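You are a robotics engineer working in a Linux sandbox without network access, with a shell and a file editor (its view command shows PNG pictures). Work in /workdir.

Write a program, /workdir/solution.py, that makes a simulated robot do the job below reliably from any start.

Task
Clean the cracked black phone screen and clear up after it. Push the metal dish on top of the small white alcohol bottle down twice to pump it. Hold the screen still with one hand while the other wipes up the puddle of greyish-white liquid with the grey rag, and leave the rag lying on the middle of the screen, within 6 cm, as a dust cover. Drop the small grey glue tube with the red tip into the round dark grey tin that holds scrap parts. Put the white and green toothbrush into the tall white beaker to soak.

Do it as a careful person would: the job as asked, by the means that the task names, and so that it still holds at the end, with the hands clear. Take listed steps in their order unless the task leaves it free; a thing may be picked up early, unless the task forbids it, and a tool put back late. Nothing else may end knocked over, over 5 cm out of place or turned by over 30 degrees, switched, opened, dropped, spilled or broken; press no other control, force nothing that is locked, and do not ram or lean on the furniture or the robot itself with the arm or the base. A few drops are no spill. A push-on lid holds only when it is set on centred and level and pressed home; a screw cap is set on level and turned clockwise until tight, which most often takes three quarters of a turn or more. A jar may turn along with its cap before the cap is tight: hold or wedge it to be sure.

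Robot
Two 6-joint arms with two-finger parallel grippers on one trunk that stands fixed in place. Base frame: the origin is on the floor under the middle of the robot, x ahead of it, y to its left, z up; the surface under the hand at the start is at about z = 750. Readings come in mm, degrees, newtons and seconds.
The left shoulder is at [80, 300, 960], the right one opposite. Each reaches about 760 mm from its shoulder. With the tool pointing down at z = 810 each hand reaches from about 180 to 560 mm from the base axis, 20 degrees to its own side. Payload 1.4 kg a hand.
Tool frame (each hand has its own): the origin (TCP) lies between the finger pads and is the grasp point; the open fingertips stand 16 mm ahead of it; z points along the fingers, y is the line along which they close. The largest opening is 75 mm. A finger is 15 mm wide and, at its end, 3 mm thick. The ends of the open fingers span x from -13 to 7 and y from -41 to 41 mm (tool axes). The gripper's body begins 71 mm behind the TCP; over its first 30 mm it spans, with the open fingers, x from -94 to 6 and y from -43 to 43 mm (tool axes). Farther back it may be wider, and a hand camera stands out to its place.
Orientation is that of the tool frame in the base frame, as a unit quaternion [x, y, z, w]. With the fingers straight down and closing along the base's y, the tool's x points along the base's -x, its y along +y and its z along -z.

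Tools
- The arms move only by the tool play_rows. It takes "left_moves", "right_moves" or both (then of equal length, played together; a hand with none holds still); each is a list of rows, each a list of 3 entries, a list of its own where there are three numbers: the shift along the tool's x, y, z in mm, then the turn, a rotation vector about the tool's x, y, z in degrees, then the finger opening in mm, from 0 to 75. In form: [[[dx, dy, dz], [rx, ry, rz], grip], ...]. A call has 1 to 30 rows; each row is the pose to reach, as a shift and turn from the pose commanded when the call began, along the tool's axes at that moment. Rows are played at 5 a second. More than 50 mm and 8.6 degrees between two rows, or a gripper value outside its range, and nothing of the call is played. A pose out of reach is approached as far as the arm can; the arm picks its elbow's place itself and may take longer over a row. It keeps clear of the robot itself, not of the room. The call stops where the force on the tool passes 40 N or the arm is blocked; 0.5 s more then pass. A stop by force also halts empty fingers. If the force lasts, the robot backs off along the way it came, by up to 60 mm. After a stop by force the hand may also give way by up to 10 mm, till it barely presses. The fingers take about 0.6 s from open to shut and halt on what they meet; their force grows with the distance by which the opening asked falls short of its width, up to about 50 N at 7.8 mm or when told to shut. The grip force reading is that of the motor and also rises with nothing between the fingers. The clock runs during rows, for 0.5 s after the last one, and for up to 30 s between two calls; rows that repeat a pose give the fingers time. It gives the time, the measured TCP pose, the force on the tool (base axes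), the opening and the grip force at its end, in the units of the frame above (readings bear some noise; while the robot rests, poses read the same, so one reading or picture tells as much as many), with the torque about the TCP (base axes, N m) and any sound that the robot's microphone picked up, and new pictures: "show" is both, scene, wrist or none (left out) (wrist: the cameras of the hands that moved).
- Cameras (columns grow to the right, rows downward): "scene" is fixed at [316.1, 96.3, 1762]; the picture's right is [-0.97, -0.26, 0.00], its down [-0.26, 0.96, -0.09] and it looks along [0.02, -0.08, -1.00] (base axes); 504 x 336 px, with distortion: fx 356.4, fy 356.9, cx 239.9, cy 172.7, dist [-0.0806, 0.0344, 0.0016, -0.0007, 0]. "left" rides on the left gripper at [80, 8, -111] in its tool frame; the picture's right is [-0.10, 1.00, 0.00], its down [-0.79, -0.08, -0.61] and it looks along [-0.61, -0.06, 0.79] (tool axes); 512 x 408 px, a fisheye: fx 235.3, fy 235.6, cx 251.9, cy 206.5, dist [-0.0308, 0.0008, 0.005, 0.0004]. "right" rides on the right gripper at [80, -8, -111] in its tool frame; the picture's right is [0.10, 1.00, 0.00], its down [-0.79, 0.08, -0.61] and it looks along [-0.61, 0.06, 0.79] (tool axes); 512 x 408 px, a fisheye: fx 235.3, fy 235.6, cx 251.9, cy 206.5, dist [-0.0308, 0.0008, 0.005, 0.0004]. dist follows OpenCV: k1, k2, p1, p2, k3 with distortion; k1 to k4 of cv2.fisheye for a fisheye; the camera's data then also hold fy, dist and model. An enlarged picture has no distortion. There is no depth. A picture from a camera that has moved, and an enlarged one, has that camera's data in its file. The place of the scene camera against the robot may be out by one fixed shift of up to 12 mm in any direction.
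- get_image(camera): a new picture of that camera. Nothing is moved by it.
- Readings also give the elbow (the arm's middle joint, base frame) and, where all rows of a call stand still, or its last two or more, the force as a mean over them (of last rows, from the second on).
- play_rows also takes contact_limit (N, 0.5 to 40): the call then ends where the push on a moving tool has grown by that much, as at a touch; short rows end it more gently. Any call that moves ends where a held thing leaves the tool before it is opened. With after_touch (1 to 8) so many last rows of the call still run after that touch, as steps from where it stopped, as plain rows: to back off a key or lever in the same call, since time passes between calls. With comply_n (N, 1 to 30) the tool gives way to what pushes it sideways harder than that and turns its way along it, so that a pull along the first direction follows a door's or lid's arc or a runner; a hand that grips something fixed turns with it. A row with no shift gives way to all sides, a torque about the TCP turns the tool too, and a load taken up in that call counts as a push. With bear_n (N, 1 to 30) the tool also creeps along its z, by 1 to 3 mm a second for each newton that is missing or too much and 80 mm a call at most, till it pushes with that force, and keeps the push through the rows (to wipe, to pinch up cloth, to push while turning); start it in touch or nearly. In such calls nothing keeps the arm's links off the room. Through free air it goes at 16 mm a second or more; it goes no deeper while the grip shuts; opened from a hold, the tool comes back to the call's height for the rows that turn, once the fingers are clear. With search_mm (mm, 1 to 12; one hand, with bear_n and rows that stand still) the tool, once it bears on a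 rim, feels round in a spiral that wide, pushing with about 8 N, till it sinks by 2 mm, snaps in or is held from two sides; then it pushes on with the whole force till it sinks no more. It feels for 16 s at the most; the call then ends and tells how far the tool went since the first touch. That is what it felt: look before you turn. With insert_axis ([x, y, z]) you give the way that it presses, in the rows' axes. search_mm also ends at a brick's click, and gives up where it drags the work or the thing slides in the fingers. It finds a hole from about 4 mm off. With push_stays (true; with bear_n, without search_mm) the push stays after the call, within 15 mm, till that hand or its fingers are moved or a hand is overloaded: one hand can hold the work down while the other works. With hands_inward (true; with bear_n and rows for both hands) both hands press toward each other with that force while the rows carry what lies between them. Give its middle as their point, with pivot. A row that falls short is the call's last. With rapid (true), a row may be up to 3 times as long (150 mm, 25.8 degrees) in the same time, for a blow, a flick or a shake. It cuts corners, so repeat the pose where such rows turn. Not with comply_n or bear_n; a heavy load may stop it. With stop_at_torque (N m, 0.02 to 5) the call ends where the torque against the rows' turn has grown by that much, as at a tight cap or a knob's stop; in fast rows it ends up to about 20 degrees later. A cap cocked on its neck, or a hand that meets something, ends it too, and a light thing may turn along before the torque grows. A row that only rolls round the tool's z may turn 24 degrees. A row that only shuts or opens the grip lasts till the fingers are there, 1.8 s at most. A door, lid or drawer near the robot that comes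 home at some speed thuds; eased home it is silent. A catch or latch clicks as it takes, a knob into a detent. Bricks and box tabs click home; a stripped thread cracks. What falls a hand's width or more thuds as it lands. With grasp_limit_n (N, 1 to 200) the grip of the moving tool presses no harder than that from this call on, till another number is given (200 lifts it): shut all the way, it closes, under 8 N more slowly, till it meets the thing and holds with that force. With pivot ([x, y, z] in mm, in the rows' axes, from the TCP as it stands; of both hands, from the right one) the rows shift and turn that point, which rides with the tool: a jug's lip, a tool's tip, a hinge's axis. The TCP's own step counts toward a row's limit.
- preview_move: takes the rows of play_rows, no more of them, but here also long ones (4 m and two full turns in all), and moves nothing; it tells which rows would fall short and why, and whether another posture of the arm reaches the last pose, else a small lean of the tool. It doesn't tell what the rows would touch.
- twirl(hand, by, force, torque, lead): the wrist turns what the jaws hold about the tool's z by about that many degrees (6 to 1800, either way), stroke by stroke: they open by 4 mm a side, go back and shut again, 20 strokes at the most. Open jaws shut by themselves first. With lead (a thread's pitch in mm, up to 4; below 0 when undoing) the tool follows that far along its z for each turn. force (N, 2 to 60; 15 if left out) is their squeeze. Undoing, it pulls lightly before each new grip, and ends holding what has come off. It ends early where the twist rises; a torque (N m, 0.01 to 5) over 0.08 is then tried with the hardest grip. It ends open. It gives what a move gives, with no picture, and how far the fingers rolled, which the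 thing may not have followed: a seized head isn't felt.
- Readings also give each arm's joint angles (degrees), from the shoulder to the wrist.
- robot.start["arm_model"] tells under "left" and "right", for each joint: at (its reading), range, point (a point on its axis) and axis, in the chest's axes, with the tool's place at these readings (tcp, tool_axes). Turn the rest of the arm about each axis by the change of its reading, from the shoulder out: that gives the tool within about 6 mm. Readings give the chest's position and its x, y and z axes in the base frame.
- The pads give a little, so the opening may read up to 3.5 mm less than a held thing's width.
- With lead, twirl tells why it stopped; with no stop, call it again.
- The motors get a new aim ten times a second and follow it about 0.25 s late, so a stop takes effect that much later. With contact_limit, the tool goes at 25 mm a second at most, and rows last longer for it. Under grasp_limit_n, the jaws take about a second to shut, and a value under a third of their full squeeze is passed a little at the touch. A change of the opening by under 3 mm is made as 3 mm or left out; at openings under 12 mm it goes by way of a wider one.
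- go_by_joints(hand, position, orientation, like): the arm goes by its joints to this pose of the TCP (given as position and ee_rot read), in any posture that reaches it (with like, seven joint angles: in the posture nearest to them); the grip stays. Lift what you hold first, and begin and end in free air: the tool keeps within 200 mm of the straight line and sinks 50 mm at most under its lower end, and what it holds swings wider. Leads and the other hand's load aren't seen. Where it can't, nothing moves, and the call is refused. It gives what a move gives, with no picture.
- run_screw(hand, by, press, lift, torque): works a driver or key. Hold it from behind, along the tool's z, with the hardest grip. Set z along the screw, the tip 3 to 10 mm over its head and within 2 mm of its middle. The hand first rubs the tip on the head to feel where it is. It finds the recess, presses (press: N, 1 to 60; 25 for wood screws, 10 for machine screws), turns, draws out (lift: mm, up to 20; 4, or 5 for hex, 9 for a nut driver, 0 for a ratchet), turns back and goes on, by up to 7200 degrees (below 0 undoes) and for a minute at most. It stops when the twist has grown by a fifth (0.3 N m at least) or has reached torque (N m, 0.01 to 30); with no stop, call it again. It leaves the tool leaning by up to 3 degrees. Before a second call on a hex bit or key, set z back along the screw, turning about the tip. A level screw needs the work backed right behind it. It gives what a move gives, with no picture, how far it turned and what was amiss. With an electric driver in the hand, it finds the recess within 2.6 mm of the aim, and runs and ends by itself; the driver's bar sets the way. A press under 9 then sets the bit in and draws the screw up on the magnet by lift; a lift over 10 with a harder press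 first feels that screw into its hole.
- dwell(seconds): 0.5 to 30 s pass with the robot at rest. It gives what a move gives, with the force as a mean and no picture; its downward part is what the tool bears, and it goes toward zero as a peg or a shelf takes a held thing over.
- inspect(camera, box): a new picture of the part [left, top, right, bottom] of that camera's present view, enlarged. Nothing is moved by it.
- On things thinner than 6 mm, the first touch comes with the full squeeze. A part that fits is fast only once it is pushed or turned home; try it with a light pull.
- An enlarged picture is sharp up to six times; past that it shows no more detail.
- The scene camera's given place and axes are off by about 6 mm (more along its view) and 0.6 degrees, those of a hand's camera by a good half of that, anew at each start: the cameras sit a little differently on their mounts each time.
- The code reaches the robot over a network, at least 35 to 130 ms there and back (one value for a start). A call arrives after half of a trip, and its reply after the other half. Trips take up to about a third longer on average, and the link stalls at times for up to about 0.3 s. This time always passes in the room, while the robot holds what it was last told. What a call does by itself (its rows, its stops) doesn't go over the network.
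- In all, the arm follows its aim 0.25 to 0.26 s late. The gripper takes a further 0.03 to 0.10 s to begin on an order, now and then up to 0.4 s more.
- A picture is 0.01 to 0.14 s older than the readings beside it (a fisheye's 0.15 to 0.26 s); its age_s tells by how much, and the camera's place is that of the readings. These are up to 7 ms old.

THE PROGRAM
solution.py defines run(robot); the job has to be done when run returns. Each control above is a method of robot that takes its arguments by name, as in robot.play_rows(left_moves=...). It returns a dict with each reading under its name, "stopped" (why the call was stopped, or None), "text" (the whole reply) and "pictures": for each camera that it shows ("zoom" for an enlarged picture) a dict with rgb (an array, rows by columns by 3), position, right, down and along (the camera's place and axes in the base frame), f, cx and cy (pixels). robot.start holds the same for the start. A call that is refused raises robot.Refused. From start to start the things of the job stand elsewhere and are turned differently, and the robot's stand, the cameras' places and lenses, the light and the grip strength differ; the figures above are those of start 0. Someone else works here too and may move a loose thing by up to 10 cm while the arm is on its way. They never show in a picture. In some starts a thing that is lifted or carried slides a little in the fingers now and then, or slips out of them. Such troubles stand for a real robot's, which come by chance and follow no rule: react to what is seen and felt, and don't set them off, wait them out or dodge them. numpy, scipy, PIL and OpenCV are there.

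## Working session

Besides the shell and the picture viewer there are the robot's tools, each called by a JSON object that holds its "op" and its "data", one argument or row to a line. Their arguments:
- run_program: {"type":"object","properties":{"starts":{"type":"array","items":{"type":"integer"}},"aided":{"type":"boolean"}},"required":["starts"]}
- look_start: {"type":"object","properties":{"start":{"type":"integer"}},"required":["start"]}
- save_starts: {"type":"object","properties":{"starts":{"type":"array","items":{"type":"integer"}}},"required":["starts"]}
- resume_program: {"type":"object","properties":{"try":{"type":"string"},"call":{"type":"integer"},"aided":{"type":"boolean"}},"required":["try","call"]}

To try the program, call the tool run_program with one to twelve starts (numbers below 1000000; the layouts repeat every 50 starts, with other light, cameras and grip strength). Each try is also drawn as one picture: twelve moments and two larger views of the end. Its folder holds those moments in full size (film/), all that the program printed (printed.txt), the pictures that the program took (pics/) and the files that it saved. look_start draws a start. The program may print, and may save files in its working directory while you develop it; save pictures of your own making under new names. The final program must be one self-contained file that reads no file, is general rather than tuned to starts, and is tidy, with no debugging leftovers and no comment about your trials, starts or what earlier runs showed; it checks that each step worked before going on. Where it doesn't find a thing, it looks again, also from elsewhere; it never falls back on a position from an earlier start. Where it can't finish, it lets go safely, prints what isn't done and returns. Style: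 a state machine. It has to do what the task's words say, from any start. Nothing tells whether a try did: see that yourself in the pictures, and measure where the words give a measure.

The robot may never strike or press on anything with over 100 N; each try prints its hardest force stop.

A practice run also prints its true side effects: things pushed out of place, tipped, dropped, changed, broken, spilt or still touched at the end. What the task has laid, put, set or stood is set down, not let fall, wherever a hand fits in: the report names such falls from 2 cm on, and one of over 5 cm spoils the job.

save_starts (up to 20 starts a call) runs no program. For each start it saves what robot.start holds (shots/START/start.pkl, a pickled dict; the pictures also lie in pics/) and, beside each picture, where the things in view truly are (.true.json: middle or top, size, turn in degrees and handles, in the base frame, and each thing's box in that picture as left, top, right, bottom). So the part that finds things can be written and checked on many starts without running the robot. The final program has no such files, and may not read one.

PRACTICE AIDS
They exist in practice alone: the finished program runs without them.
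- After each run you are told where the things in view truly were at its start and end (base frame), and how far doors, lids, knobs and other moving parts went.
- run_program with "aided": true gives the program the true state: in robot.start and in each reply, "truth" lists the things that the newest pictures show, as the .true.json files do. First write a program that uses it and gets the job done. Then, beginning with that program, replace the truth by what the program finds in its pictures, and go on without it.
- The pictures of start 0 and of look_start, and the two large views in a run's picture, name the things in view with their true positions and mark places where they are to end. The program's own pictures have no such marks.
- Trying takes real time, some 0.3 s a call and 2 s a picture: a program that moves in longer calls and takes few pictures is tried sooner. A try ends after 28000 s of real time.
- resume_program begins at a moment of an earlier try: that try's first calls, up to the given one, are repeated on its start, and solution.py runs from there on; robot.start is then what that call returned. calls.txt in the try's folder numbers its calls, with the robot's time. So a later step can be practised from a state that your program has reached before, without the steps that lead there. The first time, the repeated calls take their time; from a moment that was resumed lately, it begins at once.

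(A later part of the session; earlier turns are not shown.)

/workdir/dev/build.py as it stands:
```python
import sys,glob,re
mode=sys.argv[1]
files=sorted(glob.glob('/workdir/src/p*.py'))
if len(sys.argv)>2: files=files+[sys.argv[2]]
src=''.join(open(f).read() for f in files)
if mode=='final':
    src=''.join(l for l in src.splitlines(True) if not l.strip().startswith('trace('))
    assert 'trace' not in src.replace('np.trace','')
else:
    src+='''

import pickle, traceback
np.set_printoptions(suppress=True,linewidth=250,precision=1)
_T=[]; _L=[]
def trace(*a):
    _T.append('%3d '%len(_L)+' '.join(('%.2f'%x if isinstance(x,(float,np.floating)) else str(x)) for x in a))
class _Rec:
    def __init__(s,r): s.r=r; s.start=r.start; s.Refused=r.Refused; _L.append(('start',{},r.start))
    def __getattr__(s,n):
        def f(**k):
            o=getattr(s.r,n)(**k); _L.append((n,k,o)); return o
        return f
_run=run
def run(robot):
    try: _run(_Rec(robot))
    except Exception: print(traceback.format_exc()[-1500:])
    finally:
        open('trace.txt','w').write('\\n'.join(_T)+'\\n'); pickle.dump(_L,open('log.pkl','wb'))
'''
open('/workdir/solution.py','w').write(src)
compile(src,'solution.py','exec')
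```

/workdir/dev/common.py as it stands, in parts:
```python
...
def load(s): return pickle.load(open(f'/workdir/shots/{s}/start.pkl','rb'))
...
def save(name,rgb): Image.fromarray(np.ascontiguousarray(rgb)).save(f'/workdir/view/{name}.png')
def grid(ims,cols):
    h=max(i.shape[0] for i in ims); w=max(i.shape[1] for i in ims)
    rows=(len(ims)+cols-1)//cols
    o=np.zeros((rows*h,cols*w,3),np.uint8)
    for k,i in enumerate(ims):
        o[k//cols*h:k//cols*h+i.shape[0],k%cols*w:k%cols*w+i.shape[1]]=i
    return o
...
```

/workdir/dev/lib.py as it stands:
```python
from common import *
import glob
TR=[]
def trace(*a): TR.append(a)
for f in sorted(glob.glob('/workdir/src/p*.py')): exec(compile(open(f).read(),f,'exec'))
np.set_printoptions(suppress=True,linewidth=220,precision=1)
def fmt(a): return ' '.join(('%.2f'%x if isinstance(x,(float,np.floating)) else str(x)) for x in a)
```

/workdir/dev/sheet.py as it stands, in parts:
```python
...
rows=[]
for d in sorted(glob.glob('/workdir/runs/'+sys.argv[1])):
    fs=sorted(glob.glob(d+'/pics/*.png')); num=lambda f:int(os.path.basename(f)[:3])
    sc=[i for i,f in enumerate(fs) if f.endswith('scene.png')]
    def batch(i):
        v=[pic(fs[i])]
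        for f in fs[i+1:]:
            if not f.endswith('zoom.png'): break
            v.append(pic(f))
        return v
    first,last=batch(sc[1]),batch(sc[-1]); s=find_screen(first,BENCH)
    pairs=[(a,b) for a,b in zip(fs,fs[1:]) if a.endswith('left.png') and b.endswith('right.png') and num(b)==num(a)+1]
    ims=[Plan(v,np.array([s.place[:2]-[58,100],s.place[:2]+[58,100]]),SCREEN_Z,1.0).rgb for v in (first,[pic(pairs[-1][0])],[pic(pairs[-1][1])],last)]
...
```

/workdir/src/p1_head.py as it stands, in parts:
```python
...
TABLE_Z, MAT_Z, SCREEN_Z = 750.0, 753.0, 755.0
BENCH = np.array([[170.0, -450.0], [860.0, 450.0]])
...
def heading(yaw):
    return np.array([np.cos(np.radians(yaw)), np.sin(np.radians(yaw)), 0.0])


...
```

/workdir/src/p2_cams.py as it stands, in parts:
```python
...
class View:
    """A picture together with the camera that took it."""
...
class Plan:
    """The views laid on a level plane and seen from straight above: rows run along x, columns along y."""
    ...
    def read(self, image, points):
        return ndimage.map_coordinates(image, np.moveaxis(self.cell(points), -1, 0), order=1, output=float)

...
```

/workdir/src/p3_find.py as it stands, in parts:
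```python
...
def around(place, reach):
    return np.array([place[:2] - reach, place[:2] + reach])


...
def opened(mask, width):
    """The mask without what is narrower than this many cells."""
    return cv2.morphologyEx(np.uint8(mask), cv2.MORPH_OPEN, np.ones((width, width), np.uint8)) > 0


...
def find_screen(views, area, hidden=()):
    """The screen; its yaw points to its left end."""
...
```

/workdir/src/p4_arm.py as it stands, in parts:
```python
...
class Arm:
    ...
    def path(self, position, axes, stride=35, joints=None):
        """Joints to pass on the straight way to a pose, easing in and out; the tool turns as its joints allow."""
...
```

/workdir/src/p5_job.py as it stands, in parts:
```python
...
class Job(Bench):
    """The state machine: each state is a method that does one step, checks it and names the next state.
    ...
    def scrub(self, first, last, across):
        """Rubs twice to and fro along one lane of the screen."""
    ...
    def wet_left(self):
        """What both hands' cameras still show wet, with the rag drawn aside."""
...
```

View /workdir/view/g1.png

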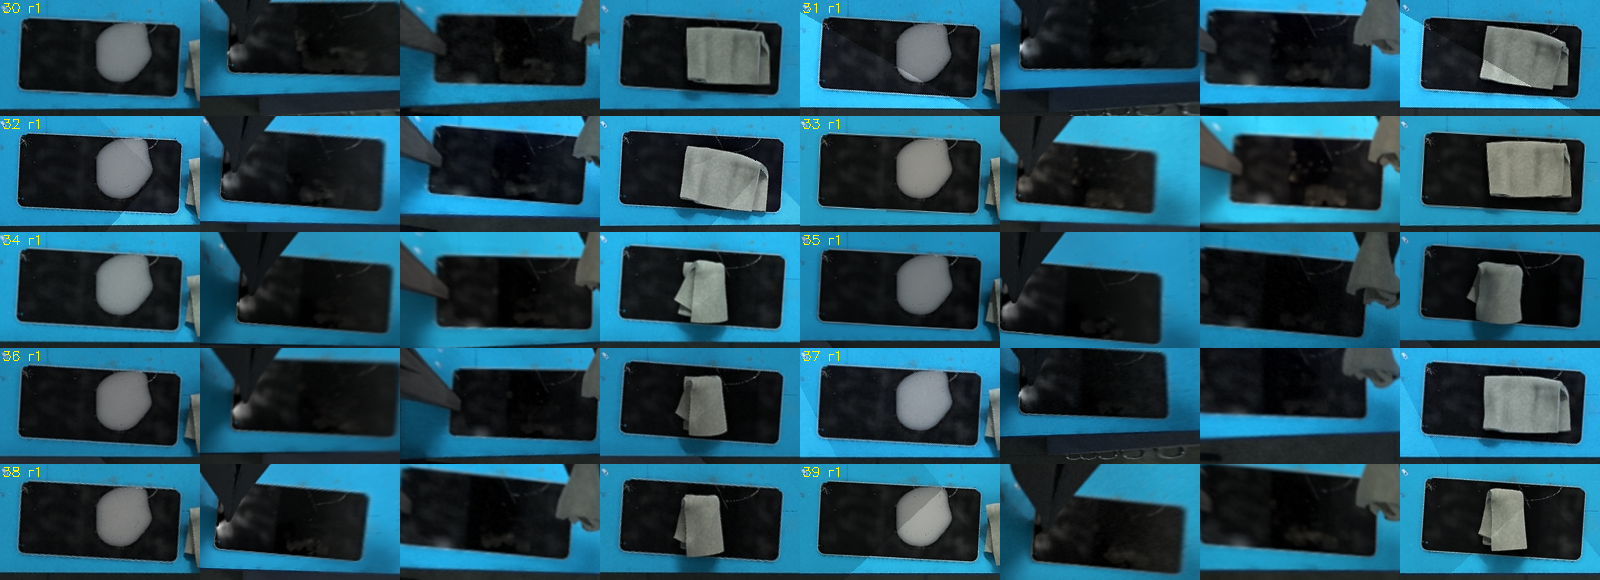

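```bash
cd /workdir/dev; cat > resid.py <<'E'
from lib import *
import lib,sys
lib.trace=lambda *a:None
def pic(f):
    d=json.load(open(f[:-4]+'.json')); d['rgb']=np.array(Image.open(f).convert('RGB')); return View(d)
rows=[]
for d in sorted(glob.glob('/workdir/runs/'+sys.argv[1])):
    fs=sorted(glob.glob(d+'/pics/*.png')); num=lambda f:int(os.path.basename(f)[:3])
    i=[i for i,f in enumerate(fs) if f.endswith('scene.png')][1]; first=[pic(fs[i])]
    for f in fs[i+1:]:
        if not f.endswith('zoom.png'): break
        first.append(pic(f))
    s0=find_screen(first,BENCH)
    pairs=[(a,b) for a,b in zip(fs,fs[1:]) if a.endswith('left.png') and b.endswith('right.png') and num(b)==num(a)+1]
    def rect(v,s):
        pl=Plan(v,around(s.place,100),SCREEN_Z,0.5)
        a,b=np.meshgrid(np.arange(84,-84,-0.7),np.arange(-41,41,0.7))
        P=s.place+a[...,None]*heading(s.yaw)+b[...,None]*heading(s.yaw+90)
        return pl.read(pl.colours.light,P),a,b
    L0,a,b=rect(first,s0); inside=(abs(a)<76)&(abs(b)<33); pud=(L0>0.4)&inside; pud=opened(pud,5)
    full=np.median(L0[pud]); out=[]
    for pr in pairs:
        v=[pic(pr[1])]; s=find_screen(v,around(s0.place,140)) or s0
        L,_,_=rect(v,s); zone=inside&(a<15)&(a>-68); base=np.median(L[zone]); ex=np.clip(L-base-0.025,0,None)*zone
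        out.append('rest %.1f%% peak %.0f%%'%(100*ex.sum()/((full-base)*pud.sum()),100*np.percentile(cv2.blur(ex,(3,3)),99.9)/(full-base)))
        im=np.repeat(np.uint8(np.clip(L/0.4,0,1)*255)[...,None],3,2); cv2.putText(im,d.split('start')[-1],(2,22),0,.5,(255,255,0),1); rows.append(im)
    print(d[-7:],out)
save('g1',grid(rows,5))
E
python3 resid.py '025_*'
```

```text
start30 ['rest 32.8% peak 151%']
start31 ['rest 4.0% peak 49%']
start32 ['rest 33.3% peak 162%']
start33 ['rest 5.1% peak 30%']
start34 ['rest 5.5% peak 58%']
start35 ['rest 1.5% peak 15%']
start36 ['rest 7.7% peak 89%']
start37 ['rest 2.5% peak 15%']
start38 ['rest 3.2% peak 17%']
start39 ['rest 15.1% peak 115%']
```

View /workdir/view/g1.png

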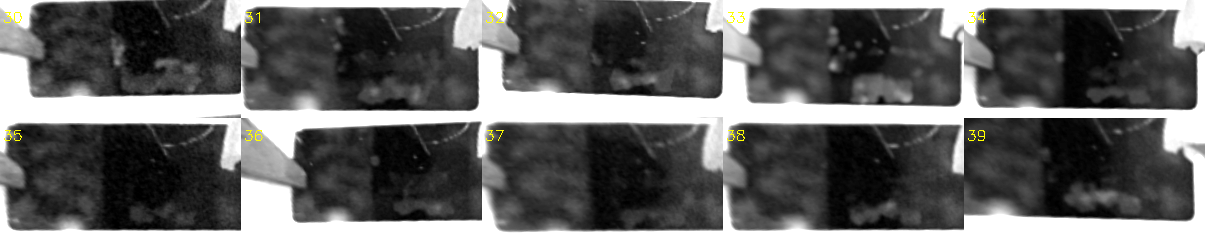

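```bash
cd /workdir/dev; cat > exp_wipe.py <<'E'

Job.PARTS = {k: v for k, v in Job.PARTS.items() if k in ("survey", "take_rag")}
_ws=wet_spots; _MAPS=[]
def wet_spots(looks,s):
    a,b=np.meshgrid(np.arange(84,-84,-0.7),np.arange(-41,41,0.7))
    P=s.place+a[...,None]*heading(s.yaw)+b[...,None]*heading(s.yaw+90)
    pl=Plan(looks[-1],around(s.place,100),SCREEN_Z,0.5)
    _MAPS.append(pl.read(pl.colours.light,P)); np.save('maps.npy',np.array(_MAPS))
    return _ws(looks,s)
_w=Job.wipe
def _wipe(self):
    r=_w(self)
    if r=='lay_rag':
        for lanes in ((27,13),(-2,-20),(30,20)):
            for across in lanes: self.scrub(-62,16,across)
            self.wet_left()
    return r
Job.wipe=_wipe
E
python3 build.py dev exp_wipe.py
cat > maps.py <<'E'
from lib import *
import sys
rows=[]; a,b=np.meshgrid(np.arange(84,-84,-0.7),np.arange(-41,41,0.7)); inside=(abs(a)<75)&(abs(b)<32); n=0
for d in sorted(glob.glob('/workdir/runs/'+sys.argv[1])):
    M=np.load(d+'/maps.npy'); pud=opened((M[0]>0.4)&inside,5); full=np.median(M[0][pud]); out=[]; n=max(n,len(M)); r=[]
    for L in M:
        zone=inside&(a<20)&(a>-64); base=np.median(M[0][inside&~pud]) if L is M[0] else np.percentile(L[zone],35); ex=np.clip(L-base-0.035,0,None)*zone
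        out.append('%.1f%%'%(100*ex.sum()/((full-base)*pud.sum())))
        im=np.repeat(np.uint8(np.clip(L/0.4,0,1)*255)[...,None],3,2); cv2.putText(im,d.split('start')[-1],(12,26),0,.5,(255,255,0),1); r.append(im)
    rows.append(r); print(d[-7:],out)
save('g1',grid([i for r in rows for i in r+[r[0]*0]*(n-len(r))],n))
E
```

```text
(no output)
```

{"op": "run_program", "data": {
  "starts": [33,39,30]
}}

```text
start 33: the program ran to its end; ended at 196 s after 93 calls; force stops 0; side effects: none; picture: runs/026_start33/film.png
truly, at the start (base frame, mm): alcohol dish middle [725.0, 25.0, 843.0], slid to -0.0 (shut 0.0, open 7.0); grey cleaning rag middle [383.0, -199.0, 767.0], its own corners [[352.0, -185.0, 762.0], [367.0, -173.0, 756.0], [358.0, -184.0, 756.0], [360.0, -199.0, 755.0]], 30% lying open; cracked phone screen middle [397.0, -87.0, 754.0], turned -93.0 degrees; small glue tube middle [368.0, 140.0, 754.0], turned -147.0 degrees; scrap tin middle [450.0, 185.0, 768.0], turned -90.0 degrees; cleaning brush middle [508.0, -224.0, 761.0], turned 45.0 degrees; waste water beaker middle [615.0, 20.0, 811.0], turned -90.0 degrees; tweezer leaf middle [439.0, -279.0, 757.0], turned to -0.0 degrees (shut 0.0, open 3.0); black tweezers middle [437.0, -282.0, 754.0], turned -132.0 degrees; cross precision screwdriver middle [487.0, -290.0, 759.0], turned 26.0 degrees; flux syringe middle [480.0, -317.0, 759.0], turned 26.0 degrees; flux brush middle [502.0, -294.0, 756.0], turned 26.0 degrees; steel probe middle [498.0, -274.0, 755.0], turned 18.0 degrees; dead camera module middle [450.0, 202.0, 757.0], turned -90.0 degrees; nylon pry stick middle [502.0, -260.0, 754.0], turned 26.0 degrees; dead camera module middle [458.0, 185.0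, 757.0], turned -70.0 degrees
truly, at the end (base frame, mm): alcohol dish middle [725.0, 25.0, 843.0], slid to -0.0 (shut 0.0, open 7.0); grey cleaning rag middle [402.0, -116.0, 762.0], its own corners [[370.0, -154.0, 759.0], [375.0, -148.0, 764.0], [380.0, -83.0, 775.0], [383.0, -79.0, 760.0]], 50% lying open; cracked phone screen middle [399.0, -93.0, 754.0], turned -93.0 degrees; small glue tube middle [368.0, 140.0, 754.0], turned -147.0 degrees; scrap tin middle [450.0, 185.0, 768.0], turned -90.0 degrees; cleaning brush middle [508.0, -225.0, 761.0], turned 45.0 degrees; waste water beaker middle [615.0, 20.0, 811.0], turned -90.0 degrees; label scrap middle [468.0, 3.0, 753.0], turned -90.0 degrees; side key middle [499.0, -23.0, 754.0], turned -90.0 degrees; speaker mesh strip middle [503.0, -19.0, 753.0], turned -90.0 degrees; polyimide tape scrap middle [522.0, -27.0, 753.0], turned -90.0 degrees; connector bracket middle [515.0, 36.0, 753.0], turned -90.0 degrees; steel opening pick middle [524.0, -62.0, 753.0], turned -90.0 degrees; sensor flex board middle [515.0, 55.0, 755.0], turned -90.0 degrees; polyimide tape strip middle [532.0, -55.0, 754.0], turned -91.0 degrees; plastic opening pick middle [542.0, -29.0, 753.0], turned -30.0 degrees
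truly, parts that move: alcohol dish slides from 0 (shut) to 7 (open) mm: -0 at the start, -0 to -0 on the way, -0 at the end; tweezer leaf turns from 0 (shut) to 3 (open) degrees: -0 at the start, -0 to -0 on the way, -0 at the end; heat switch turns from -9 (shut) to 9 (open) degrees: -9 at the start, -9 to -9 on the way, -9 at the end; vacuum switch turns from -9 (shut) to 9 (open) degrees: -9 at the start, -9 to -9 on the way, -9 at the end; microscope head slides from 0 (shut) to 30 (open) mm: 30 at the start, 30 to 30 on the way, 30 at the end; focus knob turns from 0 (shut) to 270 (open) degrees: 269.8 at the start, 269.8 to 269.8 on the way, 269.8 at the end
The job is done.

start 39: the program ran to its end; ended at 202 s after 95 calls; force stops 0; side effects: none; picture: runs/026_start39/film.png
truly, at the start (base frame, mm): alcohol dish middle [675.0, 75.0, 843.0], slid to -0.0 (shut 0.0, open 7.0); grey cleaning rag middle [333.0, -149.0, 767.0], its own corners [[302.0, -135.0, 762.0], [317.0, -123.0, 756.0], [308.0, -134.0, 756.0], [310.0, -149.0, 755.0]], 30% lying open; cracked phone screen middle [347.0, -37.0, 754.0], turned -93.0 degrees; small glue tube middle [331.0, 201.0, 754.0], turned 96.0 degrees; scrap tin middle [400.0, 235.0, 768.0], turned -90.0 degrees; cleaning brush middle [458.0, -174.0, 761.0], turned 45.0 degrees; waste water beaker middle [565.0, 70.0, 811.0], turned -90.0 degrees; flux syringe middle [430.0, -267.0, 759.0], turned 26.0 degrees; dead camera module middle [400.0, 252.0, 757.0], turned -90.0 degrees; cross precision screwdriver middle [437.0, -240.0, 759.0], turned 26.0 degrees; dead camera module middle [408.0, 235.0, 757.0], turned -70.0 degrees; tweezer leaf middle [389.0, -229.0, 757.0], turned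 to -0.0 degrees (shut 0.0, open 3.0); flux brush middle [452.0, -244.0, 756.0], turned 26.0 degrees; heat switch middle [350.0, -425.0, 811.0], turned to -9.0 degrees (shut -9.0, open 9.0); dead camera module middle [400.0, 218.0, 757.0], turned -50.0 degrees; black tweezers middle [387.0, -232.0, 754.0], turned -132.0 degrees
truly, at the end (base frame, mm): alcohol dish middle [675.0, 75.0, 843.0], slid to -0.0 (shut 0.0, open 7.0); grey cleaning rag middle [349.0, -54.0, 771.0], its own corners [[318.0, -48.0, 783.0], [334.0, -31.0, 781.0], [323.0, -38.0, 772.0], [328.0, -33.0, 761.0]], 28% lying open; cracked phone screen middle [350.0, -40.0, 754.0], turned -94.0 degrees; small glue tube middle [331.0, 201.0, 754.0], turned 96.0 degrees; scrap tin middle [400.0, 235.0, 768.0], turned -90.0 degrees; cleaning brush middle [458.0, -174.0, 761.0], turned 45.0 degrees; waste water beaker middle [565.0, 70.0, 811.0], turned -90.0 degrees; steel opening pick middle [474.0, -11.0, 753.0], turned -90.0 degrees; sensor flex board middle [465.0, 105.0, 755.0], turned -90.0 degrees; camera lens cover middle [490.0, 8.0, 755.0], turned -91.0 degrees; plastic opening pick middle [497.0, 22.0, 754.0], turned -5.0 degrees; silicone repair mat middle [447.0, -99.0, 753.0], turned -90.0 degrees; charging plug middle [478.0, 149.0, 755.0], turned 94.0 degrees; double wipe sachet middle [488.0, 181.0, 751.0], turned -74.0 degrees; wet wipe sachet middle [505.0, 180.0, 750.0], turned -101.0 degrees; dead camera module middle [400.0, 252.0, 757.0], turned -90.0 degrees
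truly, parts that move: alcohol dish slides from 0 (shut) to 7 (open) mm: -0 at the start, -0 to -0 on the way, -0 at the end; tweezer leaf turns from 0 (shut) to 3 (open) degrees: -0 at the start, -0 to -0 on the way, -0 at the end; heat switch turns from -9 (shut) to 9 (open) degrees: -9 at the start, -9 to -9 on the way, -9 at the end; vacuum switch turns from -9 (shut) to 9 (open) degrees: -9 at the start, -9 to -9 on the way, -9 at the end; microscope head slides from 0 (shut) to 30 (open) mm: 30 at the start, 30 to 30 on the way, 30 at the end; focus knob turns from 0 (shut) to 270 (open) degrees: 269.8 at the start, 269.8 to 269.8 on the way, 269.8 at the end
The job is done.

start 30: the program ran to its end; ended at 203 s after 93 calls; force stops 0; side effects: none; picture: runs/026_start30/film.png
truly, at the start (base frame, mm): alcohol dish middle [675.0, 75.0, 843.0], slid to -0.0 (shut 0.0, open 7.0); grey cleaning rag middle [333.0, -149.0, 767.0], its own corners [[302.0, -135.0, 762.0], [317.0, -123.0, 756.0], [308.0, -134.0, 756.0], [310.0, -149.0, 755.0]], 30% lying open; cracked phone screen middle [347.0, -37.0, 754.0], turned -93.0 degrees; small glue tube middle [337.0, 165.0, 754.0], turned 156.0 degrees; scrap tin middle [400.0, 235.0, 768.0], turned -90.0 degrees; cleaning brush middle [458.0, -174.0, 761.0], turned 45.0 degrees; waste water beaker middle [565.0, 70.0, 811.0], turned -90.0 degrees; flux syringe middle [430.0, -267.0, 759.0], turned 26.0 degrees; dead camera module middle [400.0, 252.0, 757.0], turned -90.0 degrees; cross precision screwdriver middle [437.0, -240.0, 759.0], turned 26.0 degrees; dead camera module middle [408.0, 235.0, 757.0], turned -70.0 degrees; tweezer leaf middle [389.0, -229.0, 757.0], turned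 to -0.0 degrees (shut 0.0, open 3.0); flux brush middle [452.0, -244.0, 756.0], turned 26.0 degrees; black tweezers middle [387.0, -232.0, 754.0], turned -132.0 degrees; dead camera module middle [400.0, 218.0, 757.0], turned -50.0 degrees; heat switch middle [350.0, -425.0, 811.0], turned to -9.0 degrees (shut -9.0, open 9.0)
truly, at the end (base frame, mm): alcohol dish middle [675.0, 75.0, 843.0], slid to -0.0 (shut 0.0, open 7.0); grey cleaning rag middle [347.0, -61.0, 764.0], its own corners [[323.0, -107.0, 759.0], [320.0, -91.0, 764.0], [324.0, -22.0, 772.0], [324.0, -31.0, 762.0]], 52% lying open; cracked phone screen middle [349.0, -38.0, 754.0], turned -93.0 degrees; small glue tube middle [337.0, 165.0, 754.0], turned 156.0 degrees; scrap tin middle [400.0, 235.0, 768.0], turned -90.0 degrees; cleaning brush middle [458.0, -174.0, 761.0], turned 45.0 degrees; waste water beaker middle [565.0, 70.0, 811.0], turned -90.0 degrees; label scrap middle [418.0, 54.0, 753.0], turned -90.0 degrees; side key middle [449.0, 27.0, 754.0], turned -90.0 degrees; speaker mesh strip middle [453.0, 32.0, 753.0], turned -90.0 degrees; polyimide tape scrap middle [472.0, 23.0, 753.0], turned -90.0 degrees; connector bracket middle [465.0, 86.0, 753.0], turned -90.0 degrees; steel opening pick middle [474.0, -11.0, 753.0], turned -90.0 degrees; sensor flex board middle [465.0, 106.0, 755.0], turned -90.0 degrees; polyimide tape strip middle [482.0, -4.0, 754.0], turned -90.0 degrees; plastic opening pick middle [492.0, 21.0, 753.0], turned -30.0 degrees
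truly, parts that move: alcohol dish slides from 0 (shut) to 7 (open) mm: -0 at the start, -0 to -0 on the way, -0 at the end; tweezer leaf turns from 0 (shut) to 3 (open) degrees: -0 at the start, -0 to -0 on the way, -0 at the end; heat switch turns from -9 (shut) to 9 (open) degrees: -9 at the start, -9 to -9 on the way, -9 at the end; vacuum switch turns from -9 (shut) to 9 (open) degrees: -9 at the start, -9 to -9 on the way, -9 at the end; microscope head slides from 0 (shut) to 30 (open) mm: 30 at the start, 30 to 30 on the way, 30 at the end; focus knob turns from 0 (shut) to 270 (open) degrees: 269.8 at the start, 269.8 to 269.8 on the way, 269.8 at the end
The job is done.
```

```bash
cd /workdir/dev; python3 maps.py '026_*'; ls /workdir/view | head -50
```

```text
start30 ['91.2%', '6.1%', '1.9%', '1.6%', '1.1%']
start33 ['90.3%', '7.2%', '2.6%', '2.1%', '1.9%']
start39 ['92.1%', '2.7%', '1.4%', '0.8%', '1.3%']
g1.png
g2.png
```

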